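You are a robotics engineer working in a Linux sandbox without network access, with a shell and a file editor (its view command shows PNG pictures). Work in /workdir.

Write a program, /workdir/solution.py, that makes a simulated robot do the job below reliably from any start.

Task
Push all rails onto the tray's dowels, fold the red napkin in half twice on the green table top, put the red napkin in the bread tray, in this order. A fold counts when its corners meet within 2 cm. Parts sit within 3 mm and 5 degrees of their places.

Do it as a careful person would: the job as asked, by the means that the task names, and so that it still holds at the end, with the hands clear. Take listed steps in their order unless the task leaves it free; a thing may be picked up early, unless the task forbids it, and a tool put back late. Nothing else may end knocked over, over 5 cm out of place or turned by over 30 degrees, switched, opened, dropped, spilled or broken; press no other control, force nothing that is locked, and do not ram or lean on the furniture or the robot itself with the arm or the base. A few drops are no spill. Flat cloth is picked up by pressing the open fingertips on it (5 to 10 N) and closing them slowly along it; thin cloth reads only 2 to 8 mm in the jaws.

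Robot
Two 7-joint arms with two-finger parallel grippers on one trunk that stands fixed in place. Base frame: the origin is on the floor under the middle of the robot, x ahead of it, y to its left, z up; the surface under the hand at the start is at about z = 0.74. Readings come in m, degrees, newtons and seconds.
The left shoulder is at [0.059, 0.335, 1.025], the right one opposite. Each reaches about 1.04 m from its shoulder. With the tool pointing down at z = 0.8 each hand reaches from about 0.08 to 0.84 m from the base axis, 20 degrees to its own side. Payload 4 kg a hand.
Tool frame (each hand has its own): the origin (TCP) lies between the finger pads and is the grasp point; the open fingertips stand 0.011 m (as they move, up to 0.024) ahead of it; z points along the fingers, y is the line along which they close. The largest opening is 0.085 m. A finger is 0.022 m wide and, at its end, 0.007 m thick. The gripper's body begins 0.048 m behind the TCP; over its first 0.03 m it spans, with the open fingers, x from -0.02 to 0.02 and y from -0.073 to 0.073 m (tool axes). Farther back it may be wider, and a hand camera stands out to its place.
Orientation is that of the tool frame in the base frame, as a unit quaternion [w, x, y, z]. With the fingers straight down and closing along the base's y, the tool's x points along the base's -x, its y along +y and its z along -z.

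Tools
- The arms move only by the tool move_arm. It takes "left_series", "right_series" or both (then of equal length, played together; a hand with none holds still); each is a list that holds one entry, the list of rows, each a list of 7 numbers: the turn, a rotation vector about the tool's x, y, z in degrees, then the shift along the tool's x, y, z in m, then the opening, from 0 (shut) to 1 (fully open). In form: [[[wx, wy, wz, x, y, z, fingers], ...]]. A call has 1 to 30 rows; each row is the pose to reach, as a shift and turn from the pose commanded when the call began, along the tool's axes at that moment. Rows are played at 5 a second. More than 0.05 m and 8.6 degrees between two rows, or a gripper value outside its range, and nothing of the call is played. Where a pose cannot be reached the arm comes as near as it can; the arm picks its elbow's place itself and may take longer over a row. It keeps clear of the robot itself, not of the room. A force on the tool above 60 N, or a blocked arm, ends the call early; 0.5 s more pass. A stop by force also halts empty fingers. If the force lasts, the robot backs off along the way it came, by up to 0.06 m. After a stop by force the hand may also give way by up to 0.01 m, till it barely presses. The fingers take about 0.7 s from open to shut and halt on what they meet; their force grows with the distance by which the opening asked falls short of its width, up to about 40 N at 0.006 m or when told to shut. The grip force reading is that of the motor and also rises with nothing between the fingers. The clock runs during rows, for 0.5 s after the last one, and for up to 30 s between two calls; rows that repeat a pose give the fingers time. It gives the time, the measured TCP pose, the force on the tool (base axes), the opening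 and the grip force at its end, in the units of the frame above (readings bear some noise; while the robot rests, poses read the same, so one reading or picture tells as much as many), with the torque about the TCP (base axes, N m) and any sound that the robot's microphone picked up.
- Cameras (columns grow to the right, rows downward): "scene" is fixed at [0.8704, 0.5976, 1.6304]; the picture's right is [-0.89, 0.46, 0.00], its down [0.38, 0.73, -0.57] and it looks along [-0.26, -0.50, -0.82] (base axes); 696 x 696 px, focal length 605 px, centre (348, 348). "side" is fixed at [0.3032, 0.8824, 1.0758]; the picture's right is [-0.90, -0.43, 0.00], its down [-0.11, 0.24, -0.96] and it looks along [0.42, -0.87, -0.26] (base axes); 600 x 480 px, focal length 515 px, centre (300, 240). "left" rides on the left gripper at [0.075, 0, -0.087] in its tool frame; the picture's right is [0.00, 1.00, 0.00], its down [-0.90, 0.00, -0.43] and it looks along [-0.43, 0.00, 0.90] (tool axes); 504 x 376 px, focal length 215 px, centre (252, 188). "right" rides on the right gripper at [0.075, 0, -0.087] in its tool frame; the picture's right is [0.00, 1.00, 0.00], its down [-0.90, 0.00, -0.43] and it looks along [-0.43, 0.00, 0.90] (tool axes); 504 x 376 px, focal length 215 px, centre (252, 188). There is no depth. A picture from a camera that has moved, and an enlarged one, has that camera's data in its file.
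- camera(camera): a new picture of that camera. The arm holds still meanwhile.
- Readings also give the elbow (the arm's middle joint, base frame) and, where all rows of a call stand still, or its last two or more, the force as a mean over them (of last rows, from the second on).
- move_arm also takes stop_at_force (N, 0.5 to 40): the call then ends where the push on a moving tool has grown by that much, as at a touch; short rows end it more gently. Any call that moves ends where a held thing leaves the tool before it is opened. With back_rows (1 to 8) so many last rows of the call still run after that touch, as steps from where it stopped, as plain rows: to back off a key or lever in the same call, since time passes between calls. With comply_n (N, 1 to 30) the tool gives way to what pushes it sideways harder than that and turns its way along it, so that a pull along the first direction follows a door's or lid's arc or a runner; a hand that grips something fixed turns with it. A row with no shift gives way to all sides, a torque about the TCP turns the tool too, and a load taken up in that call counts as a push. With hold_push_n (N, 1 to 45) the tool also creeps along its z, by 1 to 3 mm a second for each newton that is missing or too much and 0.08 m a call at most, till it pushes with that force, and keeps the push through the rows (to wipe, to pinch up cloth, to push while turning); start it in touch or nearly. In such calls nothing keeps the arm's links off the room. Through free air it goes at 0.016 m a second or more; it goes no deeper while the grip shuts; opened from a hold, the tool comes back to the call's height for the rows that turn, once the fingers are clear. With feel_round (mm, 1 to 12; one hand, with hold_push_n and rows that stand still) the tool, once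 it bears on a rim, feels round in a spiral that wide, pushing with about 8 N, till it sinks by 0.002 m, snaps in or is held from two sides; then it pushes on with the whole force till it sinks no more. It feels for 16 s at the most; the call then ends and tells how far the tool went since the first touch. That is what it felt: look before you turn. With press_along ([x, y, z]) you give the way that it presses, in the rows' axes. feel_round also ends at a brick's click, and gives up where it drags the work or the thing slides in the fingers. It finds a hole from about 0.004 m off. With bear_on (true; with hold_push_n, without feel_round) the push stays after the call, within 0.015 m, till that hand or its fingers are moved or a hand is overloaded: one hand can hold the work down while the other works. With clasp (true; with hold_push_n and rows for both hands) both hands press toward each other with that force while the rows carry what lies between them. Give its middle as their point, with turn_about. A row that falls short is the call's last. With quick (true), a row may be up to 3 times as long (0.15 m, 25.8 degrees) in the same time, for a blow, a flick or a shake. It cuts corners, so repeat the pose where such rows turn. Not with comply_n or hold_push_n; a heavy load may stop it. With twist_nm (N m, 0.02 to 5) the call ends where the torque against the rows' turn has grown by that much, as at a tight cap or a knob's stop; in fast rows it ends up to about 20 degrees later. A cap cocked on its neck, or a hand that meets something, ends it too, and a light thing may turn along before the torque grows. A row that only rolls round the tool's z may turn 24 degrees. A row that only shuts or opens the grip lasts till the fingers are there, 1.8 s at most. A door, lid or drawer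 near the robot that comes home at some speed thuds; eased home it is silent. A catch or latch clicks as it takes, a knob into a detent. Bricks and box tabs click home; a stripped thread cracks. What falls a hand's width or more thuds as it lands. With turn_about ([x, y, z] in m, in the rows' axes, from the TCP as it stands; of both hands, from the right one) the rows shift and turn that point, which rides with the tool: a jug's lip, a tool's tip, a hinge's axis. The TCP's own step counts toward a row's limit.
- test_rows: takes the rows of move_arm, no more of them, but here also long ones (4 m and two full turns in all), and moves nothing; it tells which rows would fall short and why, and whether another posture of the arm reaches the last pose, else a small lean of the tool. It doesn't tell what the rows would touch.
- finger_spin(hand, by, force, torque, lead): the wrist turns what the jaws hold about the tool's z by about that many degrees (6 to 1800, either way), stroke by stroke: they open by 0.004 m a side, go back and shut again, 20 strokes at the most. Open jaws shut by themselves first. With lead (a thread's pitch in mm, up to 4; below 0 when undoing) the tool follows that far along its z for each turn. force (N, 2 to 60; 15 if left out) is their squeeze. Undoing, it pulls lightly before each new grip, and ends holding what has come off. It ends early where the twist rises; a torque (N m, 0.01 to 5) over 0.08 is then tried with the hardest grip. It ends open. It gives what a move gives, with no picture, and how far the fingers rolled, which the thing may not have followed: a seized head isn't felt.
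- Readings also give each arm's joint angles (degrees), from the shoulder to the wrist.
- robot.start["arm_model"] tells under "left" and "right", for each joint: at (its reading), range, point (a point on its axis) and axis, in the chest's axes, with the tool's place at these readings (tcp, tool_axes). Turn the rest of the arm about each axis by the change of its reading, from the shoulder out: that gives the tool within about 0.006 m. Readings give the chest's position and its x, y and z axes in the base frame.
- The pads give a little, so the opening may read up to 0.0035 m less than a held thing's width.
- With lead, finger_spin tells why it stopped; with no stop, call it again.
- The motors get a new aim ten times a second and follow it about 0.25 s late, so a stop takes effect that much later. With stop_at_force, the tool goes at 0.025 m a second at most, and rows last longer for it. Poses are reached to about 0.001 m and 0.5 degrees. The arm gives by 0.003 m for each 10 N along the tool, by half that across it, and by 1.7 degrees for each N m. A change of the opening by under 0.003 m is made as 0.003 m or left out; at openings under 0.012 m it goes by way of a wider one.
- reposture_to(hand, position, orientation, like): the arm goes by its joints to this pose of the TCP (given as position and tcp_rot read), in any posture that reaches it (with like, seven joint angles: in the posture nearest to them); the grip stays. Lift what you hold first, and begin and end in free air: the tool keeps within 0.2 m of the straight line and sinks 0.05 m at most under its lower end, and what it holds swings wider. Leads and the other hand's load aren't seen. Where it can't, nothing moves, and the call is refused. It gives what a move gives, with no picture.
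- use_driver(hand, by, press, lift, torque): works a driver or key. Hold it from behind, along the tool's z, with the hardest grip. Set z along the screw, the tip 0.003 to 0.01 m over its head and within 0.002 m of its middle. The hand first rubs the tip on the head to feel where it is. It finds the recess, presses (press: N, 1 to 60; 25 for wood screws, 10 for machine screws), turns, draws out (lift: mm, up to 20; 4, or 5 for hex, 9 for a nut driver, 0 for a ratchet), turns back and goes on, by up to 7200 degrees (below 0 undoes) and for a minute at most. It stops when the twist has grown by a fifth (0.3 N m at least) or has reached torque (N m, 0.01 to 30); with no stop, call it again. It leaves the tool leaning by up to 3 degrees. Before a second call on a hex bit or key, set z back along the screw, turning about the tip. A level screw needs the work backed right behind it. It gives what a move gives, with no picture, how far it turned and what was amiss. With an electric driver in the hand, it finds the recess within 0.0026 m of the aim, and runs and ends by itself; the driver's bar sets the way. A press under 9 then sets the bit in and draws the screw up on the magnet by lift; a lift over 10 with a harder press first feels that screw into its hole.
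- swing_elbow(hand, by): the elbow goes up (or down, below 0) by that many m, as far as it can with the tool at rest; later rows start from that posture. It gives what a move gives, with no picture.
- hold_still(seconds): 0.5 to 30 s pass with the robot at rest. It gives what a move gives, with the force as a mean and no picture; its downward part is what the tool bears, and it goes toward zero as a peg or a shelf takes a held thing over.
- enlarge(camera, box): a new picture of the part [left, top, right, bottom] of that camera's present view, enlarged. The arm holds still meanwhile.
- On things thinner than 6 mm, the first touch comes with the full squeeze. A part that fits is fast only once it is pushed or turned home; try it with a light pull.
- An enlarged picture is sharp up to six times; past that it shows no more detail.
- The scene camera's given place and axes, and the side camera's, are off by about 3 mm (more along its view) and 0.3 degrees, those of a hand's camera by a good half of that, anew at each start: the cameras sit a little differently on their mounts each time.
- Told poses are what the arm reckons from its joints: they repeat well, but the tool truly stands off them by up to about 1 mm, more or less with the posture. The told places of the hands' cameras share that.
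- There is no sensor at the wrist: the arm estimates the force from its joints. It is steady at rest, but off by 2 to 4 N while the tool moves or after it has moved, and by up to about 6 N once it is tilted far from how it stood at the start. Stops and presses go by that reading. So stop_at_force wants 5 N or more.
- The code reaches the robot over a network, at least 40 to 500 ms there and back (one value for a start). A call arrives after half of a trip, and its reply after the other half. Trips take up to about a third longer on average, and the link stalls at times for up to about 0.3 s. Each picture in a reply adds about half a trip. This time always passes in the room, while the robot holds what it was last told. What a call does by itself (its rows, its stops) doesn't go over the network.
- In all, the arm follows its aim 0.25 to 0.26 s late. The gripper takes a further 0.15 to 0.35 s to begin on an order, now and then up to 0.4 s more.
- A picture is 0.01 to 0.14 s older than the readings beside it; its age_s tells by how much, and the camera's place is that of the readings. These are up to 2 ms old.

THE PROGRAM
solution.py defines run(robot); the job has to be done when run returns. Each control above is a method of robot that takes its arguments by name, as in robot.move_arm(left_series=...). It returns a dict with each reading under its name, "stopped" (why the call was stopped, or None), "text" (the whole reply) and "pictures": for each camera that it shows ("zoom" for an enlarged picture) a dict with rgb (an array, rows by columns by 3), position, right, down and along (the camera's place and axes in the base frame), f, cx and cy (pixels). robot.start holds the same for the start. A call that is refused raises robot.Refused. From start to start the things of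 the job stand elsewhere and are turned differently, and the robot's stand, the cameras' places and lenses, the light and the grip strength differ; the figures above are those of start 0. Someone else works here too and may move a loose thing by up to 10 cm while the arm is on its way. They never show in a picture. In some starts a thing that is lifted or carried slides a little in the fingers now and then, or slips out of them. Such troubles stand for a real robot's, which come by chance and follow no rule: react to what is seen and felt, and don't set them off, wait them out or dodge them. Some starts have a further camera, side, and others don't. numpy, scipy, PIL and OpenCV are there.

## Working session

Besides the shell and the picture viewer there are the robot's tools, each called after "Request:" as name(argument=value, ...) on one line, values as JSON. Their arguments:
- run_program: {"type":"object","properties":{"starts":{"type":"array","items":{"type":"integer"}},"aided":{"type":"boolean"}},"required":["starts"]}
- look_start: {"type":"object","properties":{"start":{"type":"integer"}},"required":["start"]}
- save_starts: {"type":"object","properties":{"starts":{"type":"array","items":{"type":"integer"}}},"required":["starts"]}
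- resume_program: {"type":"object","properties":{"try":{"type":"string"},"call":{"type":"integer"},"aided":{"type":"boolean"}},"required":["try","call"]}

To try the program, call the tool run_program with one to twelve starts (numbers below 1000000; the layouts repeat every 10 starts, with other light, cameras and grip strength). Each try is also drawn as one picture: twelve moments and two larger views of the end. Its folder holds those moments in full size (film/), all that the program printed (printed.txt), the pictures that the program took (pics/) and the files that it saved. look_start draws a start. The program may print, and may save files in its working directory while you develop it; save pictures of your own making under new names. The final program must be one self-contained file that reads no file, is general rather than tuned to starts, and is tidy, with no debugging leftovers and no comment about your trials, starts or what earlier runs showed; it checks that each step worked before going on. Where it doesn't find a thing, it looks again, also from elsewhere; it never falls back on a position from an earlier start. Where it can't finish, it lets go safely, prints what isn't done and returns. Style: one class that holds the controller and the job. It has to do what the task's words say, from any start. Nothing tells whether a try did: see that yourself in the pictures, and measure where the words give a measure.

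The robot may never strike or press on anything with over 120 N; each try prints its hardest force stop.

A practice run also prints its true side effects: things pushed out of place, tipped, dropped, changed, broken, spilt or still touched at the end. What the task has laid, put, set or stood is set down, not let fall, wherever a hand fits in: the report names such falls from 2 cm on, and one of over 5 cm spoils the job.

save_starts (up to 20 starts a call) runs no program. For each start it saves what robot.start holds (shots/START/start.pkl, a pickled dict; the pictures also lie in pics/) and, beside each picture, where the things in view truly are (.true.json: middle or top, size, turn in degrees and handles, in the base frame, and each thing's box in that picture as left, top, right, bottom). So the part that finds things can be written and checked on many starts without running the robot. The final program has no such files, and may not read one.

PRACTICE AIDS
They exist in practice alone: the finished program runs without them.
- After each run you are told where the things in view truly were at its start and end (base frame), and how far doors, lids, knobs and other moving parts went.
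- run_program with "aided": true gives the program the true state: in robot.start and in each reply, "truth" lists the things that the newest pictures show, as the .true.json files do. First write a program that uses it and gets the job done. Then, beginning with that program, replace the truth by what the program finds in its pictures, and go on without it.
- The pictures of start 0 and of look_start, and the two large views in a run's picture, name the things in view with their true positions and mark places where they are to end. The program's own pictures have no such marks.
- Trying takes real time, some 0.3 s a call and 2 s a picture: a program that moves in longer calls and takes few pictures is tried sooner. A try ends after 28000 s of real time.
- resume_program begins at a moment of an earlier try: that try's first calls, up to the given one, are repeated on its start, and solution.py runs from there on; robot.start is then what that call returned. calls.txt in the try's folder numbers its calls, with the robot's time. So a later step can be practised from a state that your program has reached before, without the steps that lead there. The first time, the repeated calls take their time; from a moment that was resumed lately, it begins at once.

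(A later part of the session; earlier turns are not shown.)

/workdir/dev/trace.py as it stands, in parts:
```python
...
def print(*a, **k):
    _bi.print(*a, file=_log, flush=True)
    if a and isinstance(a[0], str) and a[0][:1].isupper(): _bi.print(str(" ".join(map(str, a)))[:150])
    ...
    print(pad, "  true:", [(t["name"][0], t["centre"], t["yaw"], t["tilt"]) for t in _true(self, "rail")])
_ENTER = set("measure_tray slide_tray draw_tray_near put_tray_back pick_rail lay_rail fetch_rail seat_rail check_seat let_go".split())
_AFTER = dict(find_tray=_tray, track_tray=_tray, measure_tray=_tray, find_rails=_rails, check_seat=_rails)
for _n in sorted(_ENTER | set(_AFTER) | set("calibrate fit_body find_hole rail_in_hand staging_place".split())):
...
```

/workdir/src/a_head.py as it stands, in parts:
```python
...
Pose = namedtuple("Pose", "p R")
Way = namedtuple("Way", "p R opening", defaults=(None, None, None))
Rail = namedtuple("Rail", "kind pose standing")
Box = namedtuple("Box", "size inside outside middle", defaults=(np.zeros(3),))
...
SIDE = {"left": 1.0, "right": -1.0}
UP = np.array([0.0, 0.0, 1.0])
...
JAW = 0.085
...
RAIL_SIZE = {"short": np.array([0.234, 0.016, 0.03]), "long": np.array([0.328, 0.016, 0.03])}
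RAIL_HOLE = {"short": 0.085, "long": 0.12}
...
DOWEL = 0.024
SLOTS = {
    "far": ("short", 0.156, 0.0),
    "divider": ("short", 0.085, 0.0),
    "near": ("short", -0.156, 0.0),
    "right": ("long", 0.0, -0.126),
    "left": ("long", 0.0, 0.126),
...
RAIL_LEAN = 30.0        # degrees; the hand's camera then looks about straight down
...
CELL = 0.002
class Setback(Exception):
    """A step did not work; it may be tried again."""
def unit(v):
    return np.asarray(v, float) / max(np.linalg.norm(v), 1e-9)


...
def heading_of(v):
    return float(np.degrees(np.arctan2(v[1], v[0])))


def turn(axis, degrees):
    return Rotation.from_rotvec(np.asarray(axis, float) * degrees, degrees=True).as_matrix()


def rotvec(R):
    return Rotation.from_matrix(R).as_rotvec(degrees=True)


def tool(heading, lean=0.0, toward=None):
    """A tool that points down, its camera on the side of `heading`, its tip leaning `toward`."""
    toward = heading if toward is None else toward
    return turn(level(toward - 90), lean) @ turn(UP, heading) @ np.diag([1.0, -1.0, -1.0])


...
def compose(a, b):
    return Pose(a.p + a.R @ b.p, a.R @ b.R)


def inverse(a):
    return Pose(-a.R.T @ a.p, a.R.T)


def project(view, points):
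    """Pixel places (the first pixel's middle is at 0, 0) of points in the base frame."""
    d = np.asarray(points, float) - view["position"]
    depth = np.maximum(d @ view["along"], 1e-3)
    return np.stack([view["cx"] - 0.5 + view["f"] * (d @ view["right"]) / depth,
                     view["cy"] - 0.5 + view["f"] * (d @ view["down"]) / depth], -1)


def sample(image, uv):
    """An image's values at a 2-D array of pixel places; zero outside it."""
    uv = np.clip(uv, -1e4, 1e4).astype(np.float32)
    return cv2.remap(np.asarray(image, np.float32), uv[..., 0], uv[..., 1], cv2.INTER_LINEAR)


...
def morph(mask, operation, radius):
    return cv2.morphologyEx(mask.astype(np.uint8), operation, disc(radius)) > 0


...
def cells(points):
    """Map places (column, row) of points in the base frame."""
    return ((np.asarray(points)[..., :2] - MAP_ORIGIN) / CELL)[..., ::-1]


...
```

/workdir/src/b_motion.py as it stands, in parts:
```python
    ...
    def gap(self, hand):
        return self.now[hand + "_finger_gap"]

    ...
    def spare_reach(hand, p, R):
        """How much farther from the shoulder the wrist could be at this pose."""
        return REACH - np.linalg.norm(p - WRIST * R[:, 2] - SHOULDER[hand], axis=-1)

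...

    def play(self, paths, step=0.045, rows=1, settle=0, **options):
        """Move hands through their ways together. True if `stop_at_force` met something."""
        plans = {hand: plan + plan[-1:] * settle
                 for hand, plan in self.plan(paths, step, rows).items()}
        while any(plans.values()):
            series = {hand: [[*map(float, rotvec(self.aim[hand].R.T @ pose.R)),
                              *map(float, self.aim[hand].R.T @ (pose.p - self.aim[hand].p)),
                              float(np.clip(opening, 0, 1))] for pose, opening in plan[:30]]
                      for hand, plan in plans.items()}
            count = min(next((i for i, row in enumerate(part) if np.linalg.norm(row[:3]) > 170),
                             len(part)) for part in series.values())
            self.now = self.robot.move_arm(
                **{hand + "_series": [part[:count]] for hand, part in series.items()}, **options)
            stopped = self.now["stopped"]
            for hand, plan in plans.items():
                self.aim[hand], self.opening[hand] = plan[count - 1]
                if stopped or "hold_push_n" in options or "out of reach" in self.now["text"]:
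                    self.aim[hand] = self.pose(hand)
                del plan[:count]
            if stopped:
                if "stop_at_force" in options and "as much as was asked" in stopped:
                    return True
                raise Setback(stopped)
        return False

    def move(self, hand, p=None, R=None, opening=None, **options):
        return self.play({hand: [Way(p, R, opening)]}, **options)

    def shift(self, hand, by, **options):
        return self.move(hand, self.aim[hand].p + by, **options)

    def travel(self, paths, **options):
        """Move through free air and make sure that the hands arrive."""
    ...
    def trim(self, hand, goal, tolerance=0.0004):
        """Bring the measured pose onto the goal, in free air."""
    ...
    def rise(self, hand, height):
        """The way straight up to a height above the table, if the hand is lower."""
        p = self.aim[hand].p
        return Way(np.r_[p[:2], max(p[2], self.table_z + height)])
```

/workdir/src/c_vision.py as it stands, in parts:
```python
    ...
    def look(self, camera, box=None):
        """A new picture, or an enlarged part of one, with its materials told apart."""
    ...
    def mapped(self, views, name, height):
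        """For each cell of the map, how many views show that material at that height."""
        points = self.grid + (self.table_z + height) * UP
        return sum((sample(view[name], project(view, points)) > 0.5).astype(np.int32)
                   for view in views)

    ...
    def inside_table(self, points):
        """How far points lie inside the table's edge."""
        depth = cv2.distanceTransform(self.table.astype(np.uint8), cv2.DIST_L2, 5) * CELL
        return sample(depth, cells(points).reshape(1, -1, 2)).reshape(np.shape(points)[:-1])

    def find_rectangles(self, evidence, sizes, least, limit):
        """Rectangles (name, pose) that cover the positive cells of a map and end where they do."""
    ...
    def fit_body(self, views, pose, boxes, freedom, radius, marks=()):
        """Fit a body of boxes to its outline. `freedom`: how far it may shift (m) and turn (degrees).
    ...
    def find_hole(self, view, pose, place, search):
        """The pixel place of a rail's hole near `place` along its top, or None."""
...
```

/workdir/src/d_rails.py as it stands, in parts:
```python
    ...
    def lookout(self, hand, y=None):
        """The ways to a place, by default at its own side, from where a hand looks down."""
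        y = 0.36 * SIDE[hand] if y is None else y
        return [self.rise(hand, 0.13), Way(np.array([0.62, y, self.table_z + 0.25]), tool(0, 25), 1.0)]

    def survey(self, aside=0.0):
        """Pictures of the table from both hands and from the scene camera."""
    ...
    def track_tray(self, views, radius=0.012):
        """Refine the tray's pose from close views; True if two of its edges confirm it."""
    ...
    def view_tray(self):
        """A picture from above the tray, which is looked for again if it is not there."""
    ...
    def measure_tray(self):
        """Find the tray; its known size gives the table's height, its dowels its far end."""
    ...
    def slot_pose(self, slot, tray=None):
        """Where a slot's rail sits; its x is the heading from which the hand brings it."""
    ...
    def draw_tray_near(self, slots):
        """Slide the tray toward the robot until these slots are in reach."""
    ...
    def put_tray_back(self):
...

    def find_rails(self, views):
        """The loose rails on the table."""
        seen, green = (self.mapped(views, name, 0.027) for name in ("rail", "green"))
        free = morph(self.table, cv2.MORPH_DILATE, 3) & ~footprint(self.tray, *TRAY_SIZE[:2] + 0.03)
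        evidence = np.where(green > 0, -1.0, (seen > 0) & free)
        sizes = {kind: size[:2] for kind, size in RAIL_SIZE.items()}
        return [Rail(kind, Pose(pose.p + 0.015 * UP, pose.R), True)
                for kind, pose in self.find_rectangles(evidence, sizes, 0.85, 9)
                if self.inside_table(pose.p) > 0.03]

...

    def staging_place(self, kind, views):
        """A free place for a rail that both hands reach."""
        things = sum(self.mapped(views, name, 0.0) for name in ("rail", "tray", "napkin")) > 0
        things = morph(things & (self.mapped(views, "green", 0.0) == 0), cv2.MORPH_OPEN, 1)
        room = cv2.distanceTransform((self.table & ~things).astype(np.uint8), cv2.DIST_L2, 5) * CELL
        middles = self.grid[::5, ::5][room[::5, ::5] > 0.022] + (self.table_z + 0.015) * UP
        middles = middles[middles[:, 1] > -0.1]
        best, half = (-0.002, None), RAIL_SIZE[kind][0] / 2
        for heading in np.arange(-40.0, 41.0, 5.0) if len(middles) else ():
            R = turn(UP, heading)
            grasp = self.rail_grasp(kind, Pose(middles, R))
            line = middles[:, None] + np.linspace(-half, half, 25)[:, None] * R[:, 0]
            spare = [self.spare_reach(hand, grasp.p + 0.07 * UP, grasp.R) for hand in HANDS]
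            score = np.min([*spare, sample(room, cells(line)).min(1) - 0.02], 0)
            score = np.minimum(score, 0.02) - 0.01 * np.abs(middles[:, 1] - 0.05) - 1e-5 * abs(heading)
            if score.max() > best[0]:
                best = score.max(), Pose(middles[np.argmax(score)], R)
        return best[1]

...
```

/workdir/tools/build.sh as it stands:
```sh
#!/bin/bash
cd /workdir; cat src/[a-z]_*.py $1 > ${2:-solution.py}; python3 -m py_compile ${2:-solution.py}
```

Request:
resume_program(try="011_start1", call=80, aided=true)

```text
start 1: the program ran to its end; ended at 122 s after 2 calls; force stops 0; side effects: bread rail1 is still touched; picture: runs/014_start1/film.png
truly, at the start (base frame, m): short tray rail middle [0.658, 0.085, 0.755], turned -162.0 degrees; short tray rail middle [0.747, 0.191, 0.755], turned 179.0 degrees; short tray rail middle [0.71, 0.241, 0.755], turned 0.0 degrees; long tray rail middle [0.72, 0.303, 0.755], turned -8.0 degrees; long tray rail middle [0.691, 0.423, 0.755], turned -13.0 degrees; red napkin middle [0.696, -0.08, 0.758], its own corners [[0.727, -0.055, 0.741], [0.767, -0.117, 0.759], [0.688, -0.214, 0.741], [0.616, 0.012, 0.741]], 32% lying open; green table top top [0.77, -0.08, 0.74], turned -90.0 degrees; bread tray inside top [0.675, -0.415, 0.752], turned -90.0 degrees; bread tray middle [0.71, -0.415, 0.758], turned -90.0 degrees
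truly, at the end (base frame, m): short tray rail middle [0.757, -0.461, 0.767], turned 87.0 degrees; short tray rail middle [0.686, -0.458, 0.767], turned 87.0 degrees; short tray rail middle [0.71, 0.241, 0.755], turned 0.0 degrees; long tray rail middle [0.72, 0.303, 0.755], turned -8.0 degrees; long tray rail middle [0.691, 0.423, 0.755], turned -13.0 degrees; red napkin middle [0.696, -0.08, 0.758], its own corners [[0.727, -0.055, 0.741], [0.767, -0.117, 0.759], [0.688, -0.214, 0.741], [0.616, 0.012, 0.741]], 32% lying open; green table top top [0.77, -0.08, 0.74], turned -90.0 degrees; bread tray inside top [0.566, -0.451, 0.751], turned -93.0 degrees; bread tray middle [0.601, -0.453, 0.757], turned -93.0 degrees
Z start 113.1 [ 688.6 -460.5  816.6] [0. 0. 0.] [-1.6, 0.8, -0.6] [-0.17, -0.27, 0.03] 0.016
Z near 114.3 [ 688.9 -460.7  805.4] [0. 0. 0.] [-0.2, -0.2, -1.7] [-0.13, 0.18, -0.01] 0.016
Crash ath>.Setback: stopped in row 3 (right hand): it sank and bears again, or is held from two sides; the commanded pose is now the measured one

END call 2 t 121.6
```

Request:
resume_program(try="011_start6", call=34, aided=true)

```text
start 6: the program ran to its end; ended at 71 s after 3 calls; force stops 0; side effects: bread rail0 is still touched; picture: runs/015_start6/film.png
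truly, at the start (base frame, m): short tray rail middle [0.667, 0.16, 0.755], turned -16.0 degrees; short tray rail middle [0.724, 0.508, 0.755], turned -177.0 degrees; short tray rail middle [0.641, 0.263, 0.755], turned -17.0 degrees; long tray rail middle [0.741, 0.343, 0.755], turned 4.0 degrees; long tray rail middle [0.71, 0.387, 0.755], turned 0.0 degrees; red napkin middle [0.696, -0.03, 0.758], its own corners [[0.727, -0.005, 0.741], [0.767, -0.067, 0.759], [0.688, -0.164, 0.741], [0.616, 0.062, 0.741]], 32% lying open; green table top top [0.77, -0.03, 0.74], turned -90.0 degrees; bread tray inside top [0.675, -0.365, 0.752], turned -90.0 degrees
truly, at the end (base frame, m): short tray rail middle [0.743, -0.408, 0.767], turned -93.0 degrees; short tray rail middle [0.724, 0.508, 0.755], turned -177.0 degrees; short tray rail middle [0.641, 0.263, 0.755], turned -17.0 degrees; long tray rail middle [0.741, 0.343, 0.755], turned 4.0 degrees; long tray rail middle [0.71, 0.387, 0.755], turned 0.0 degrees; red napkin middle [0.696, -0.03, 0.758], its own corners [[0.727, -0.005, 0.741], [0.767, -0.067, 0.759], [0.688, -0.164, 0.741], [0.616, 0.062, 0.741]], 32% lying open; green table top top [0.77, -0.03, 0.74], turned -90.0 degrees; bread tray inside top [0.552, -0.4, 0.751], turned -92.0 degrees; bread tray middle [0.587, -0.401, 0.757], turned -92.0 degrees
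Z start 55.1 [ 750.4 -415.8  823.1] [0. 0. 0.] [1.4, -2.3, 0.4] [0.57, -0.06, -0.04] 0.016
Z near 56.3 [ 750.5 -415.4  811.1] [0. 0. 0.] [1.6, -2.8, 0.6] [0.84, 0.06, -0.14] 0.016
Z felt 70.0 [ 743.6 -408.6  783.3] [-0.17  0.18  0.04] [-4.3, -11.1, 7.7] [0.5, -0.02, 0.08] 0.016
time: 70.0
left_position: [0.6198, 0.3596, 0.9908]
left_tcp_rot: [-0.001, 0.976, 0.001, 0.216]
left_ft_force: [0.8, -1.4, 2.1]
left_mean force: [0.62, -1.47, 2.15]
left_ft_torque: [0.17, 0.2, -0.26]
left_finger_gap: 0.0852
left_grip_force: 0.0
left_joint angles: [-21.9, 23.4, -25.3, 95.8, 15.7, 38.4, -9.8]
left_elbow: [0.2109, 0.3971, 1.4121]
right_position: [0.7436, -0.4086, 0.7833]
right_tcp_rot: [-0.186, -0.665, 0.702, -0.173]
right_ft_force: [-4.3, -11.1, 7.7]
right_mean force: [-0.69, -5.08, 5.06]
right_ft_torque: [0.5, -0.02, 0.08]
right_finger_gap: 0.016
right_grip_force: 28.9
right_joi
T [([0.743, -0.408, 0.767], -93.0, 0), ([0.587, -0.401, 0.757], -92.0, 1)]
END call 3 t 70.0
```

```bash
cd /workdir && python3 - <<'E'
p='src/b_motion.py'; s=open(p).read()
a=s.index('    def play('); b=s.index('    def move(')
s=s[:a]+'''    def play(self, paths, step=0.045, rows=1, settle=0, **options):
        """Move hands through their ways together. True if `stop_at_force` met something."""
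        plans = {hand: plan + plan[-1:] * settle
                 for hand, plan in self.plan(paths, step, rows).items()}
        while any(plans.values()):
            series = {hand: [[*map(float, rotvec(self.aim[hand].R.T @ pose.R)),
                              *map(float, self.aim[hand].R.T @ (pose.p - self.aim[hand].p)),
                              float(np.clip(opening, 0, 1))] for pose, opening in plan[:30]]
                      for hand, plan in plans.items()}
            count = min(next((i for i, row in enumerate(part) if np.linalg.norm(row[:3]) > 170),
                             len(part)) for part in series.values())
            try:
                self.now = self.robot.move_arm(
                    **{hand + "_series": [part[:count]] for hand, part in series.items()}, **options)
            except self.robot.Refused as refusal:
                raise Setback(str(refusal)) from None
            stopped, short = self.now["stopped"], "out of reach" in self.now["text"]
            for hand, plan in plans.items():
                self.aim[hand], self.opening[hand] = plan[count - 1]
                if stopped or short or "hold_push_n" in options:
                    self.aim[hand] = self.pose(hand)
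                del plan[:count]
            if stopped and "stop_at_force" in options and "as much as was asked" in stopped:
                return True
            if stopped and ("feel_round" not in options or "left the tool" in stopped):
                raise Setback(stopped)
            if short:
                break
        return False

'''+s[b:]
open(p,'w').write(s)

p='src/d_rails.py'; s=open(p).read()
a=s.index('    def find_rails(')
s=s[:a]+'''    def find_rails(self, views, near=None):
        """The loose rails; with `near`, in a view from above that place, also those that lie flat."""
        green, rail, tray, napkin = (self.mapped(views, name, 0.027) > 0
                                     for name in ("green", "rail", "tray", "napkin"))
        rail &= morph(self.table, cv2.MORPH_DILATE, 3 if near is None else 40)
        sizes = {(kind, True): size[:2] for kind, size in RAIL_SIZE.items()}
        if near is not None:
            rail &= np.linalg.norm(self.grid[..., :2] - near[:2], axis=-1) < 0.25
            sizes.update({(kind, False): size[::2] for kind, size in RAIL_SIZE.items()})
        evidence = np.select([green, rail, tray | napkin], [-1.0, 1.0, -0.5], 0.0)
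        rails = []
        for (kind, standing), pose in self.find_rectangles(evidence, sizes, 0.8, 12):
            offsets = [compose(inverse(self.slot_pose(slot)), pose) for slot in self.seated]
            seated = any(abs(off.p[1]) < 0.035 and abs(off.p[0]) < 0.08 and abs(off.R[1, 0]) < 0.15
                         for off in offsets)
            if self.inside_table(pose.p) > 0.03 and not seated:
                rails.append(Rail(kind, Pose(pose.p + (0.015 if standing else 0.008) * UP, pose.R),
                                  standing))
        return rails

    @staticmethod
    def rail_grasp(kind, pose, ahead=None):
        """The hand's pose on a rail: leaning along it, with the hole ahead in the camera's view."""
        if ahead is None:
            ahead = 0.012 if kind == "long" else 0.0
        return Pose(pose.p + pose.R @ [ahead, 0, 0.016], pose.R @ tool(0, RAIL_LEAN))

    def facing(self, hand, rail):
        """The hand's spare reach at a rail, and the rail's pose, turned end for end if that helps."""
        options = []
        for half_turns in (0, 1):
            pose = Pose(rail.pose.p, turn(UP, 180 * half_turns) @ rail.pose.R)
            grasp = self.rail_grasp(rail.kind, pose)
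            if abs(heading_of(pose.R[:, 0])) < 110:
                options.append((self.spare_reach(hand, grasp.p + 0.07 * UP, grasp.R), pose))
        return max(options, key=lambda option: option[0])

    def grip_rail(self, hand, grasp, pose, step):
        """Go down to a grasp, or till the fingertips touch, and grip the rail that is at `pose`."""
        touched = self.move(hand, grasp.p, step=step, settle=1, stop_at_force=8)
        self.move(hand, self.pose(hand).p + 0.002 * UP if touched else None, opening=0.0)
        if not 0.012 < self.gap(hand) < 0.036:
            raise Setback("the jaws did not close on the rail")
        there = self.pose(hand)
        along = unit(np.cross(UP, there.R[:, 1]))
        middle = there.p + along * (along @ (pose.p - there.p))
        pose = Pose(np.r_[middle[:2], pose.p[2]], turn(UP, heading_of(along)))
        self.carried = hand, compose(inverse(there), pose), pose
        return self.carried[1]

    def pick_rail(self, hand, rail):
        """Grip a rail. Gives its pose in the tool's frame, or None if it does not stand there."""
        pose, other = self.facing(hand, rail)[1], HANDS[hand == "left"]
        grasp = self.rail_grasp(rail.kind, pose)
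        self.travel({hand: [self.rise(hand, 0.11), Way(grasp.p + 0.075 * UP, grasp.R, 0.5)],
                     other: self.lookout(other)}, settle=1)
        for _ in range(3):
            view = self.look(hand)
            found, support = self.fit_body([view], pose, [Box(RAIL_SIZE[rail.kind], "rail", "coloured")],
                                           [0.02, 0.01, 0, 0, 0, 4], 0.012)
            hole = self.find_hole(view, found, RAIL_HOLE[rail.kind], 0.008)
            if support[:2].max() < 0.3 or support[:2].min() < 0.1 or hole is None:
                return None
            moved, pose = np.linalg.norm(found.p - pose.p), found
            grasp = self.rail_grasp(rail.kind, pose)
            if moved < 0.006:
                break
            self.travel({hand: [Way(grasp.p + 0.075 * UP, grasp.R)]}, settle=1)
        self.move(hand, grasp.p + 0.032 * UP, grasp.R, 0.34, step=0.02)
        held = self.grip_rail(hand, grasp, pose, 0.005)
        if self.gap(hand) > 0.019:
            raise Setback("the jaws closed on more than the rail")
        return held

    def rescue_rail(self, hand, rail, place):
        """Take up a rail that lies flat or on top of something, and stand it at a free place."""
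        other, pose = HANDS[hand == "left"], self.facing(hand, rail)[1]
        for _ in range(3):
            R = pose.R @ tool(0, RAIL_LEAN)
            self.travel({hand: [Way(pose.p + 0.17 * UP - 0.025 * pose.R[:, 0], R, 1.0)]}, settle=1)
            view = self.look(hand)
            rails = self.find_rails([view], pose.p)
            if not rails:
                raise Setback("the rail is not where it was seen")
            found = min(rails, key=lambda found: np.linalg.norm(found.pose.p - pose.p))
            moved, pose = np.linalg.norm(found.pose.p - pose.p), self.facing(hand, found)[1]
            if found.kind != rail.kind or np.linalg.norm(pose.p - rail.pose.p) > 0.035:
                raise Setback("the rail has been moved")
            if moved < 0.012:
                break
        along, across = np.meshgrid(np.linspace(-0.015, 0.015, 7),
                                    np.r_[-0.03:-0.018:0.002, 0.02:0.032:0.002])
        beside = np.stack([along, across, np.zeros_like(along)], -1)

        def merit(ahead):
            grasp = self.rail_grasp(rail.kind, pose, ahead)
            room = sample(view["coloured"], project(view, pose.p + (beside + [ahead, 0, 0]) @ pose.R.T))
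            spare = self.spare_reach(hand, grasp.p + 0.06 * UP, grasp.R)
            return room.mean() + 50 * min(spare, 0) - abs(ahead - 0.07)

        ahead = max(np.r_[-0.095:-0.03:0.015, 0.035:0.1:0.015], key=merit)
        grasp = self.rail_grasp(rail.kind, Pose(np.r_[pose.p[:2], self.table_z + 0.004], pose.R), ahead)
        self.travel({hand: [Way(grasp.p + 0.1 * UP, grasp.R, 0.55)]})
        self.grip_rail(hand, grasp, pose, 0.005)
        flat, there = self.gap(hand) > 0.023, self.pose(hand)
        pose = self.carried[2]
        pose.p[2] = max(there.p[2] - 0.027, self.table_z) + (0.008 if flat else 0.015)
        held = compose(inverse(there), pose)
        self.carried = hand, held, pose
        if flat:
            hand, held = other, self.hand_over(hand, held, rail.kind, ahead, place)
        self.lay_rail(hand, held, place, 0.03)

    def hand_over(self, giver, held, kind, ahead, place):
        """Pass a rail that was gripped lying flat to the other hand, which holds it upright."""
        taker = HANDS[giver == "left"]
        middle = np.array([0.66, np.clip(place.p[1], -0.05, 0.12), self.table_z + 0.13])
        given, taken = (Pose(middle, turn([1, 0, 0], -45 * SIDE[hand])) for hand in (giver, taker))
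        offer = compose(given, inverse(held))
        grasp = self.rail_grasp(kind, taken, ahead - np.sign(ahead) * 0.125)
        self.travel({giver: [self.rise(giver, 0.13), Way(*offer)],
                     taker: [self.rise(taker, 0.13), Way(grasp.p + 0.08 * taken.R[:, 2], grasp.R, 0.6)]},
                    step=0.035)
        self.travel({taker: [Way(grasp.p)]}, step=0.02)
        self.move(taker, opening=0.0)
        if not 0.012 < self.gap(taker) < 0.02:
            self.move(taker, opening=0.6)
            self.shift(taker, 0.08 * taken.R[:, 2])
            self.travel({taker: self.lookout(taker)})
            raise Setback("the other hand did not get hold of the rail")
        self.move(giver, opening=0.65)
        self.carried = taker, compose(inverse(self.pose(taker)), taken), place
        self.shift(giver, 0.07 * given.R[:, 2], step=0.025)
        self.travel({giver: self.lookout(giver)[1:]})
        return self.carried[1]

    def free_place(self, kind, views):
        """A free place for a rail that both hands reach."""
        things = sum(self.mapped(views, name, 0.0) for name in ("rail", "tray", "napkin")) > 0
        things = morph(things & (self.mapped(views, "green", 0.0) == 0), cv2.MORPH_OPEN, 1)
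        room = cv2.distanceTransform((self.table & ~things).astype(np.uint8), cv2.DIST_L2, 5) * CELL
        middles = self.grid[::5, ::5][room[::5, ::5] > 0.02] + (self.table_z + 0.015) * UP
        middles = middles[middles[:, 1] > -0.15]
        best, half = (-0.012, None), RAIL_SIZE[kind][0] / 2
        for heading in np.arange(-40.0, 41.0, 5.0) if len(middles) else ():
            R = turn(UP, heading)
            grasp = self.rail_grasp(kind, Pose(middles, R))
            line = middles[:, None] + np.linspace(-half, half, 25)[:, None] * R[:, 0]
            spare = np.min([self.spare_reach(hand, grasp.p + 0.07 * UP, grasp.R) for hand in HANDS], 0)
            score = np.minimum(np.minimum(spare / 2, sample(room, cells(line)).min(1) - 0.025), 0.02)
            score -= 0.01 * np.abs(middles[:, 1] - 0.05) + 1e-5 * abs(heading)
            if score.max() > best[0]:
                best = score.max(), Pose(middles[np.argmax(score)], R)
        if best[1] is None:
            raise Setback("there is no free place for a rail")
        return best[1]

    def lay_rail(self, hand, held, pose, doubt=0.012):
        """Carry the held rail to a pose on the table, set it down by touch and let go."""
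        goal = compose(pose, inverse(held))
        self.travel({hand: [self.rise(hand, 0.075 + doubt), Way(goal.p + (0.042 + doubt) * UP, goal.R),
                            Way(goal.p + doubt * UP)]}, step=0.035)
        self.move(hand, goal.p - doubt * UP, step=0.004, stop_at_force=8)
        self.move(hand, opening=(self.gap(hand) + 0.011) / JAW)
        self.carried = None
        self.shift(hand, 0.05 * UP, step=0.025)

    def fetch_rail(self, kind, attempt):
        """Get a rail of this kind into the right hand, by way of the left one if need be."""
        views = self.survey((0.0, 0.0, 0.12, -0.12, -0.26)[attempt % 5])
        rails = self.find_rails(views)
        wanted = sorted((rail for rail in rails if rail.kind == kind),
                        key=lambda rail: -self.facing("right", rail)[0])
        if not wanted:
            raise Setback("no %s rail is in view" % kind)
        rail = wanted[attempt // 2 % len(wanted)]
        others = [other for other in rails if other is not rail
                  and np.linalg.norm(other.pose.p - rail.pose.p) < 0.1]
        if attempt % 4 == 3 and others:
            rail = min(others, key=lambda other: np.linalg.norm(other.pose.p - rail.pose.p))
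        hand = "right" if self.facing("right", rail)[0] > 0 else max(
            HANDS, key=lambda hand: self.facing(hand, rail)[0])
        place = None if hand == "right" else self.free_place(rail.kind, views)
        held = self.pick_rail(hand, rail)
        if held is not None and hand == "right" and rail.kind == kind:
            return held
        place = place or self.free_place(rail.kind, views)
        if held is None:
            self.rescue_rail(hand, rail, place)
        else:
            self.lay_rail(hand, held, place)
        held = self.pick_rail("right", Rail(kind, place, True)) if rail.kind == kind else None
        if held is None:
            raise Setback("no %s rail stands at the free place" % kind)
        return held

    def rail_in_hand(self, kind, held, gripped=None):
        """Measure the held rail's pose in the tool's frame, by its outline and its hole.

        `gripped` is the hole's place in the picture when the rail still stood on the table.
        """
        view = self.look("right", [126, 0, 378, 188])
        there, mark = self.pose("right"), np.array([RAIL_HOLE[kind], 0, 0.015])
        boxes, pose = [Box(RAIL_SIZE[kind], "rail", "coloured")], compose(there, held)
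        pose, _ = self.fit_body([view], pose, boxes, [0.02, 0.003, 0, 0, 0, 1], 0.005)
        hole = self.find_hole(view, pose, mark[0], 0.025)
        if hole is None:
            raise Setback("the rail has slid far in the fingers")
        if gripped is not None and np.linalg.norm(hole - gripped) < 2.5:
            return held, hole, view
        slid = gripped is not None
        pose, support = self.fit_body([view], compose(there, held) if slid else pose, boxes,
                                      [0.02, 0.003, 0.01 * slid, 0, 5 * slid, 1], 0.005,
                                      [(view, mark, hole)])
        if support[:2].max() < 0.12:
            raise Setback("the held rail cannot be made out")
        return compose(inverse(there), pose), hole, view

    def push_rail(self, goal):
        """From just over the dowels, push the held rail down to the hand's goal. True if home."""
        hand = "right"

        def above():
            return self.pose(hand).p[2] - goal.p[2]

        self.shift(hand, -0.011 * UP, step=0.004, settle=1)
        if above() < DOWEL - 0.004:
            self.shift(hand, -(above() + 0.012) * UP, step=0.005, stop_at_force=10)
        for reach in (3, 6):
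            if above() > 0.006:
                self.move(hand, self.pose(hand).p, rows=3, hold_push_n=12, feel_round=reach,
                          press_along=[*map(float, -self.aim[hand].R[2])])
        return above() < 0.006

    def seat_rail(self, slot, held):
        """Bring the held rail over its dowels, line it up by eye and push it home."""
        hand, kind = "right", SLOTS[slot][0]
        held, hole, _ = self.rail_in_hand(kind, held)
        for attempt in range(4):
            seat = self.slot_pose(slot)
            inward = unit((self.tray.p - seat.p) * [1, 1, 0]) * (-1 if slot == "divider" else 1)
            goal = compose(seat, inverse(held))
            beside = goal.p + 0.03 * inward + 0.042 * UP
            if self.spare_reach(hand, beside, goal.R) < -0.015:
                raise Setback("the dowels are out of reach")
            ways = [Way(beside, goal.R)]
            if np.linalg.norm(beside - self.aim[hand].p) > 0.06:
                ways = [self.rise(hand, 0.115), Way(np.r_[beside[:2], self.table_z + 0.115], goal.R),
                        *ways]
            self.travel({hand: ways}, step=0.04, settle=1)
            held, hole, close = self.rail_in_hand(kind, held, hole)
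            if not self.track_tray([self.look(hand), close]):
                self.view_tray()
                continue
            goal = compose(self.slot_pose(slot), inverse(held))
            self.move(hand, goal.p + 0.04 * UP, goal.R, step=0.02)
            self.trim(hand, Pose(goal.p + (DOWEL + (0.0045 if kind == "short" else 0.009)) * UP, goal.R))
            if kind == "long":
                self.shift(hand, -0.0045 * UP)
            home = self.push_rail(goal)
            if home or self.pose(hand).p[2] < goal.p[2] + DOWEL - 0.006:
                self.move(hand, self.pose(hand).p, opening=0.34)
                self.carried = None
                self.shift(hand, 0.075 * UP, step=0.025, settle=1)
                self.aim[hand] = self.pose(hand)
                return
            self.shift(hand, 0.02 * UP, step=0.01)
        raise Setback("the rail does not go onto its dowels")

    def rail_sits(self, slot, view):
        """Whether a view from above shows a rail in this slot."""
        seat = self.slot_pose(slot)
        pose, support = self.fit_body([view], seat, [Box(RAIL_SIZE[SLOTS[slot][0]], "rail", "coloured")],
                                      [0.005, 0.005, 0, 0, 0, 3], 0.005)
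        off = compose(inverse(seat), pose)
        return (support[:2].max() > 0.3 and np.linalg.norm(off.p) < 0.003
                and np.linalg.norm(rotvec(off.R)) < 1.5)

    def build_tray(self):
        """Push the five rails on; for those out of reach the tray is drawn nearer meanwhile."""
        self.measure_tray()
        shorts = sorted((slot for slot in SLOTS if SLOTS[slot][0] == "short"),
                        key=lambda slot: -self.slot_pose(slot).p[0])
        for slot in (*shorts, "right", "left"):
            for attempt in range(12):
                try:
                    self.let_go()
                    if attempt and self.rail_sits(slot, self.view_tray()):
                        break
                    if slot not in shorts[:2]:
                        self.put_tray_back()
                    self.draw_tray_near([slot])
                    self.seat_rail(slot, self.fetch_rail(SLOTS[slot][0], attempt))
                    if self.rail_sits(slot, self.view_tray()):
                        break
                    raise Setback("it does not sit right")
                except Setback as setback:
                    print("The %s rail, once more: %s" % (slot, setback))
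            else:
                raise Setback("the %s rail is not on its dowels" % slot)
            self.seated.append(slot)
        self.put_tray_back()

    def let_go(self):
        """Put a rail that is still held back where it was taken, and open the hands."""
        if self.carried is not None and self.gap(self.carried[0]) > 0.008:
            self.aim = {hand: self.pose(hand) for hand in HANDS}
            self.lay_rail(*self.carried, 0.02)
        self.carried = None
        for hand in HANDS:
            if self.opening[hand] < 0.1:
                self.move(hand, opening=0.4)
'''
open(p,'w').write(s)
p='dev/trace.py'; s=open(p).read()
s=s.replace("seat_rail check_seat let_go","seat_rail rescue_rail hand_over push_rail").replace("check_seat=_rails","rail_sits=_rails, push_rail=_push, rescue_rail=_rails").replace("staging_place","free_place")
s=s.replace("_ENTER = set","def _push(self, pad, r, goal):\n    print(pad, '  off goal mm', np.round((self.pose('right').p - goal.p) * 1000, 1), self.now['right_ft_force'])\n_ENTER = set",1)
open(p,'w').write(s)
E
tools/build.sh dev/trace.py
```

```text
(no output)
```

Request:
run_program(starts=[4,6,1], aided=true)

```text
start 4: the program ran to its end; ended at 144 s after 117 calls; force stops 0; side effects: none; picture: runs/016_start4/film.png
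truly, at the start (base frame, m): short tray rail middle [0.707, -0.051, 0.755], turned -1.0 degrees; short tray rail middle [0.811, 0.026, 0.755], turned 6.0 degrees; short tray rail middle [0.693, 0.123, 0.755], turned -167.0 degrees; long tray rail middle [0.71, 0.189, 0.755], turned 0.0 degrees; long tray rail middle [0.777, 0.321, 0.755], turned 2.0 degrees; red napkin middle [0.634, -0.218, 0.755], its own corners [[0.674, -0.182, 0.741], [0.724, -0.252, 0.76], [0.641, -0.31, 0.741], [0.537, -0.122, 0.742]], 36% lying open; green table top top [0.77, -0.18, 0.74], turned -90.0 degrees; bread tray inside top [0.675, -0.515, 0.752], turned -90.0 degrees
truly, at the end (base frame, m): short tray rail middle [0.718, -0.053, 0.748], turned 3.0 degrees; short tray rail middle [0.811, 0.026, 0.755], turned 6.0 degrees; short tray rail middle [0.754, -0.566, 0.767], turned 87.0 degrees; long tray rail middle [0.784, 0.225, 0.755], turned -3.0 degrees; long tray rail middle [0.777, 0.321, 0.755], turned 2.0 degrees; red napkin middle [0.634, -0.218, 0.755], its own corners [[0.674, -0.182, 0.741], [0.724, -0.252, 0.76], [0.641, -0.31, 0.741], [0.537, -0.122, 0.742]], 36% lying open; green table top top [0.77, -0.18, 0.74], turned -90.0 degrees; bread tray inside top [0.563, -0.555, 0.751], turned -93.0 degrees; bread tray middle [0.598, -0.557, 0.757], turned -93.0 degrees
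The far rail, once more: stopped in row 5 (right hand): the held thing left the tool; the commanded pose is now the measured one
The far rail, once more: stopped in row 6 (right hand): the held thing left the tool; the commanded pose is now the measured one
The far rail, once more: stopped in row 4 (right hand): the held thing left the tool; the commanded pose is now the measured one
The far rail, once more: the rail has been moved
The far rail, once more: the tray is not in view
The far rail, once more: the tray is not in view
The far rail, once more: the tray is not in view
The far rail, once more: the tray is not in view
The far rail, once more: the tray is not in view
The far rail, once more: the tray is not in view
The far rail, once more: the tray is not in view
The far rail, once more: the tray is not in view
Crash  line 956, in build_tray
    raise Setback("the %s rail is not on its dowels" % slot)
<run_path>.Setback: the far rail is not on its dowels

END call 117 t 143.1

start 6: the program ran to its end; ended at 105 s after 77 calls; force stops 0; side effects: none; picture: runs/016_start6/film.png
truly, at the start (base frame, m): short tray rail middle [0.667, 0.16, 0.755], turned -16.0 degrees; short tray rail middle [0.724, 0.508, 0.755], turned -177.0 degrees; short tray rail middle [0.641, 0.263, 0.755], turned -17.0 degrees; long tray rail middle [0.741, 0.343, 0.755], turned 4.0 degrees; long tray rail middle [0.71, 0.387, 0.755], turned 0.0 degrees; red napkin middle [0.696, -0.03, 0.758], its own corners [[0.727, -0.005, 0.741], [0.767, -0.067, 0.759], [0.688, -0.164, 0.741], [0.616, 0.062, 0.741]], 32% lying open; green table top top [0.77, -0.03, 0.74], turned -90.0 degrees; bread tray inside top [0.675, -0.365, 0.752], turned -90.0 degrees
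truly, at the end (base frame, m): short tray rail middle [0.751, -0.418, 0.767], turned -93.0 degrees; short tray rail middle [0.724, 0.508, 0.755], turned -177.0 degrees; short tray rail middle [0.641, 0.263, 0.755], turned -17.0 degrees; long tray rail middle [0.741, 0.343, 0.755], turned 4.0 degrees; long tray rail middle [0.71, 0.387, 0.755], turned 0.0 degrees; red napkin middle [0.696, -0.03, 0.758], its own corners [[0.727, -0.005, 0.741], [0.767, -0.067, 0.759], [0.688, -0.164, 0.741], [0.616, 0.062, 0.741]], 32% lying open; green table top top [0.77, -0.03, 0.74], turned -90.0 degrees; bread tray inside top [0.56, -0.407, 0.751], turned -93.0 degrees; bread tray middle [0.595, -0.409, 0.757], turned -93.0 degrees
The far rail, once more: the tray is not in view
The far rail, once more: the tray is not in view
The far rail, once more: the tray is not in view
The far rail, once more: the tray is not in view
The far rail, once more: the tray is not in view
The far rail, once more: the tray is not in view
The far rail, once more: the tray is not in view
The far rail, once more: the tray is not in view
The far rail, once more: the tray is not in view
The far rail, once more: the tray is not in view
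The far rail, once more: the tray is not in view
The far rail, once more: the tray is not in view
Crash  line 956, in build_tray
    raise Setback("the %s rail is not on its dowels" % slot)
<run_path>.Setback: the far rail is not on its dowels

END call 77 t 103.1

start 1: the program ran to its end; ended at 90 s after 76 calls; force stops 0; side effects: none; picture: runs/016_start1/film.png
truly, at the start (base frame, m): short tray rail middle [0.658, 0.085, 0.755], turned -162.0 degrees; short tray rail middle [0.747, 0.191, 0.755], turned 179.0 degrees; short tray rail middle [0.71, 0.241, 0.755], turned 0.0 degrees; long tray rail middle [0.72, 0.303, 0.755], turned -8.0 degrees; long tray rail middle [0.691, 0.423, 0.755], turned -13.0 degrees; red napkin middle [0.696, -0.08, 0.758], its own corners [[0.727, -0.055, 0.741], [0.767, -0.117, 0.759], [0.688, -0.214, 0.741], [0.616, 0.012, 0.741]], 32% lying open; green table top top [0.77, -0.08, 0.74], turned -90.0 degrees; bread tray inside top [0.675, -0.415, 0.752], turned -90.0 degrees; bread tray middle [0.71, -0.415, 0.758], turned -90.0 degrees
truly, at the end (base frame, m): short tray rail middle [0.758, -0.465, 0.767], turned 87.0 degrees; short tray rail middle [0.747, 0.191, 0.755], turned 179.0 degrees; short tray rail middle [0.71, 0.241, 0.755], turned 0.0 degrees; long tray rail middle [0.72, 0.303, 0.755], turned -8.0 degrees; long tray rail middle [0.691, 0.423, 0.755], turned -13.0 degrees; red napkin middle [0.696, -0.08, 0.758], its own corners [[0.727, -0.055, 0.741], [0.767, -0.117, 0.759], [0.688, -0.214, 0.741], [0.616, 0.012, 0.741]], 32% lying open; green table top top [0.77, -0.08, 0.74], turned -90.0 degrees; bread tray inside top [0.566, -0.454, 0.751], turned -93.0 degrees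; bread tray middle [0.602, -0.456, 0.757], turned -93.0 degrees
The far rail, once more: the tray is not in view
The far rail, once more: the tray is not in view
The far rail, once more: the tray is not in view
The far rail, once more: the tray is not in view
The far rail, once more: the tray is not in view
The far rail, once more: the tray is not in view
The far rail, once more: the tray is not in view
The far rail, once more: the tray is not in view
The far rail, once more: the tray is not in view
The far rail, once more: the tray is not in view
The far rail, once more: the tray is not in view
The far rail, once more: the tray is not in view
Crash  line 956, in build_tray
    raise Setback("the %s rail is not on its dowels" % slot)
<run_path>.Setback: the far rail is not on its dowels

END call 76 t 89.0
```

```bash
cd /workdir; grep -vE 'fit_body|find_hole|track_tray|tray P|calibrate' runs/016_start4/log.txt | sed -n 4,70p | cut -c1-250
```

```text
  > slide_tray ([-0.1171 -0.0343 -0.    ])  [call 11 t=12]
> fetch_rail (short, 0)  [call 20 t=26]
  < find_rails = ((long, P([0.777  0.3254 0.7555]|[2. 0. 0.]), True), (short, P([0.8107 0.0276 0.7555]|[6. 0. 0.]), True), (short, P([ 0.706  -0.0486  0.7555]|[-2.  0.  0.]), True), (short, P([0.6932 0.1273 0.7555]|[12.  0.  0.]), True), (long, P([0.
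     true: [('s', [0.707, -0.051, 0.755], -1.0, 0), ('s', [0.811, 0.026, 0.755], 6.0, 0), ('s', [0.693, 0.123, 0.755], -167.0, 0), ('l', [0.71, 0.189, 0.755], 0.0, 0), ('l', [0.777, 0.321, 0.755], 2.0, 0)]
  > pick_rail (right, (short, P([ 0.706  -0.0486  0.7555]|[-2.  0.  0.]), True))  [call 24 t=30]
  < pick_rail = P([-0.0088 -0.      0.014 ]|[   0.   -29.9 -179.9]) [call 29 cpu 0.0]
< fetch_rail = P([-0.0088 -0.      0.014 ]|[   0.   -29.9 -179.9]) [call 29 cpu 1.5]
> seat_rail (far, P([-0.0088 -0.      0.014 ]|[   0.   -29.9 -179.9]))  [call 29 t=38]
  < rail_in_hand = (P([-0.0088 -0.0001  0.014 ]|[   0.1  -29.9 -179.9]), [249.2248 195.1193], view) [call 30 cpu 0.1]
      [31] stopped in row 5 (right hand): the held thing left the tool; the commanded pose is now the measured one 
! seat_rail: stopped in row 5 (right hand): the held thing left the tool; the commanded pose is now the measured one [call 31]
The far rail, once more: stopped in row 5 (right hand): the held thing left the tool; the commanded pose is now the measured one
< rail_sits = False [call 34 cpu 0.0]
   true: [('s', [0.707, -0.051, 0.755], -1.0, 0), ('s', [0.811, 0.026, 0.755], 6.0, 0), ('s', [0.693, 0.123, 0.755], -167.0, 0), ('l', [0.71, 0.189, 0.755], 0.0, 0), ('l', [0.777, 0.321, 0.755], 2.0, 0)]
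> draw_tray_near ((far))  [call 34 t=45]
> fetch_rail (short, 1)  [call 34 t=45]
  < find_rails = ((short, P([0.8107 0.0286 0.7555]|[6. 0. 0.]), True), (long, P([0.7771 0.3244 0.7555]|[2. 0. 0.]), True), (short, P([ 0.7059 -0.0496  0.7555]|[-2.  0.  0.]), True), (short, P([0.6936 0.1264 0.7555]|[12.  0.  0.]), True), (long, P([0.
     true: [('s', [0.707, -0.051, 0.755], -1.0, 0), ('s', [0.811, 0.026, 0.755], 6.0, 0), ('s', [0.693, 0.123, 0.755], -167.0, 0), ('l', [0.71, 0.189, 0.755], 0.0, 0), ('l', [0.777, 0.321, 0.755], 2.0, 0)]
  > pick_rail (right, (short, P([ 0.7059 -0.0496  0.7555]|[-2.  0.  0.]), True))  [call 38 t=49]
  < pick_rail = P([-0.0082 -0.      0.014 ]|[   0.   -29.8 -179.9]) [call 43 cpu 0.0]
< fetch_rail = P([-0.0082 -0.      0.014 ]|[   0.   -29.8 -179.9]) [call 43 cpu 1.8]
> seat_rail (far, P([-0.0082 -0.      0.014 ]|[   0.   -29.8 -179.9]))  [call 43 t=58]
  < rail_in_hand = (P([-0.0077 -0.0001  0.0143]|[   0.2  -29.8 -180. ]), [249.4745 190.6592], view) [call 44 cpu 0.1]
      [45] stopped in row 6 (right hand): the held thing left the tool; the commanded pose is now the measured one 
! seat_rail: stopped in row 6 (right hand): the held thing left the tool; the commanded pose is now the measured one [call 45]
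The far rail, once more: stopped in row 6 (right hand): the held thing left the tool; the commanded pose is now the measured one
< rail_sits = False [call 48 cpu 0.0]
   true: [('s', [0.718, -0.053, 0.748], 3.0, 90), ('s', [0.811, 0.026, 0.755], 6.0, 0), ('s', [0.693, 0.123, 0.755], -167.0, 0), ('l', [0.71, 0.189, 0.755], 0.0, 0), ('l', [0.777, 0.321, 0.755], 2.0, 0)]
> draw_tray_near ((far))  [call 48 t=65]
> fetch_rail (short, 2)  [call 48 t=65]
  < find_rails = ((long, P([0.71   0.192  0.7555]|[0. 0. 0.]), True), (long, P([0.7771 0.3244 0.7555]|[2. 0. 0.]), True), (short, P([ 0.716  -0.046   0.7555]|[2. 0. 0.]), True), (short, P([0.8109 0.0266 0.7555]|[6. 0. 0.]), True), (short, P([0.6936 0
     true: [('s', [0.718, -0.053, 0.748], 3.0, 90), ('s', [0.811, 0.026, 0.755], 6.0, 0), ('s', [0.693, 0.123, 0.755], -167.0, 0), ('l', [0.71, 0.189, 0.755], 0.0, 0), ('l', [0.777, 0.321, 0.755], 2.0, 0)]
  > pick_rail (right, (short, P([0.6936 0.1264 0.7555]|[12.  0.  0.]), True))  [call 52 t=69]
  < pick_rail = P([-0.0084  0.0001  0.0143]|[  0.  -29.9 179.8]) [call 57 cpu 0.0]
< fetch_rail = P([-0.0084  0.0001  0.0143]|[  0.  -29.9 179.8]) [call 57 cpu 1.7]
> seat_rail (far, P([-0.0084  0.0001  0.0143]|[  0.  -29.9 179.8]))  [call 57 t=78]
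  < rail_in_hand = (P([-0.0074 -0.0001  0.0149]|[  0.  -29.9 179.8]), [248.5461 189.9509], view) [call 58 cpu 0.1]
      [59] stopped in row 4 (right hand): the held thing left the tool; the commanded pose is now the measured one 
! seat_rail: stopped in row 4 (right hand): the held thing left the tool; the commanded pose is now the measured one [call 59]
The far rail, once more: stopped in row 4 (right hand): the held thing left the tool; the commanded pose is now the measured one
< rail_sits = False [call 62 cpu 0.0]
   true: [('s', [0.718, -0.053, 0.748], 3.0, 90), ('s', [0.811, 0.026, 0.755], 6.0, 0), ('s', [0.694, 0.125, 0.755], -167.0, 0), ('l', [0.71, 0.189, 0.755], 0.0, 0), ('l', [0.777, 0.321, 0.755], 2.0, 0)]
> draw_tray_near ((far))  [call 62 t=85]
> fetch_rail (short, 3)  [call 62 t=85]
  < find_rails = ((short, P([0.8116 0.0298 0.7555]|[6. 0. 0.]), True), (long, P([0.709  0.193  0.7555]|[0. 0. 0.]), True), (long, P([0.776  0.3274 0.7555]|[2. 0. 0.]), True), (short, P([0.6938 0.1308 0.7555]|[14.  0.  0.]), True), (short, P([ 0.7171 
     true: [('s', [0.718, -0.053, 0.748], 3.0, 90), ('s', [0.811, 0.026, 0.755], 6.0, 0), ('s', [0.694, 0.125, 0.755], -167.0, 0), ('l', [0.71, 0.189, 0.755], 0.0, 0), ('l', [0.777, 0.321, 0.755], 2.0, 0)]
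  < free_place = P([0.73   0.07   0.7555]|[10.  0.  0.]) [call 66 cpu 0.2]
  > pick_rail (left, (long, P([0.709  0.193  0.7555]|[0. 0. 0.]), True))  [call 66 t=88]
  > rescue_rail (left, (long, P([0.709  0.193  0.7555]|[0. 0. 0.]), True), P([0.73   0.07   0.7555]|[10.  0.  0.]))  [call 68 t=92]
    < find_rails = ((short, P([0.6956 0.129  0.7555]|[12.  0.  0.]), True), (long, P([0.789  0.2292 0.7555]|[-2.  0.  0.]), True), (short, P([0.8144 0.0296 0.7485]|[8. 0. 0.]), False), (short, P([0.7976 0.3272 0.7485]|[2. 0. 0.]), False), (short, P([
       true: [('s', [0.718, -0.053, 0.748], 3.0, 90), ('s', [0.811, 0.026, 0.755], 6.0, 0), ('s', [0.694, 0.125, 0.755], -167.0, 0), ('l', [0.784, 0.225, 0.755], -3.0, 0), ('l', [0.777, 0.321, 0.755], 2.0, 0)]
  ! rescue_rail: the rail has been moved [call 70]
! fetch_rail: the rail has been moved [call 70]
The far rail, once more: the rail has been moved
< rail_sits = False [call 72 cpu 0.0]
   true: [('s', [0.718, -0.053, 0.748], 3.0, 90), ('s', [0.811, 0.026, 0.755], 6.0, 0), ('s', [0.694, 0.125, 0.755], -167.0, 0), ('l', [0.784, 0.225, 0.755], -3.0, 0), ('l', [0.777, 0.321, 0.755], 2.0, 0)]
> draw_tray_near ((far))  [call 72 t=96]
> fetch_rail (short, 4)  [call 72 t=96]
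  < find_rails = ((short, P([0.8107 0.0304 0.7555]|[6. 0. 0.]), True), (short, P([0.6953 0.1294 0.7555]|[14.  0.  0.]), True), (long, P([0.7857 0.2318 0.7555]|[-2.  0.  0.]), True), (long, P([0.777  0.3283 0.7555]|[2. 0. 0.]), True)) [call 76 cpu 1.3
     true: [('s', [0.718, -0.053, 0.748], 3.0, 90), ('s', [0.811, 0.026, 0.755], 6.0, 0), ('s', [0.694, 0.125, 0.755], -167.0, 0), ('l', [0.784, 0.225, 0.755], -3.0, 0), ('l', [0.777, 0.321, 0.755], 2.0, 0)]
  > pick_rail (right, (short, P([0.6953 0.1294 0.7555]|[14.  0.  0.]), True))  [call 76 t=99]
  < pick_rail = P([-0.008   0.      0.0139]|[  0.  -29.9 179.9]) [call 81 cpu 0.1]
< fetch_rail = P([-0.008   0.      0.0139]|[  0.  -29.9 179.9]) [call 81 cpu 1.5]
> seat_rail (far, P([-0.008   0.      0.0139]|[  0.  -29.9 179.9]))  [call 81 t=110]
  < rail_in_hand = (P([-0.0072 -0.0001  0.0144]|[  0.2 -29.9 179.8]), [248.7747 188.8125], view) [call 82 cpu 0.1]
  < rail_in_hand = (P([-0.0072 -0.0001  0.0144]|[  0.2 -29.9 179.8]), [250.1194 189.1677], view) [call 84 cpu 0.0]
  > push_rail (P([ 0.7535 -0.5654  0.7835]|[ -93.4  -29.9 -179.9]))  [call 89 t=120]
```

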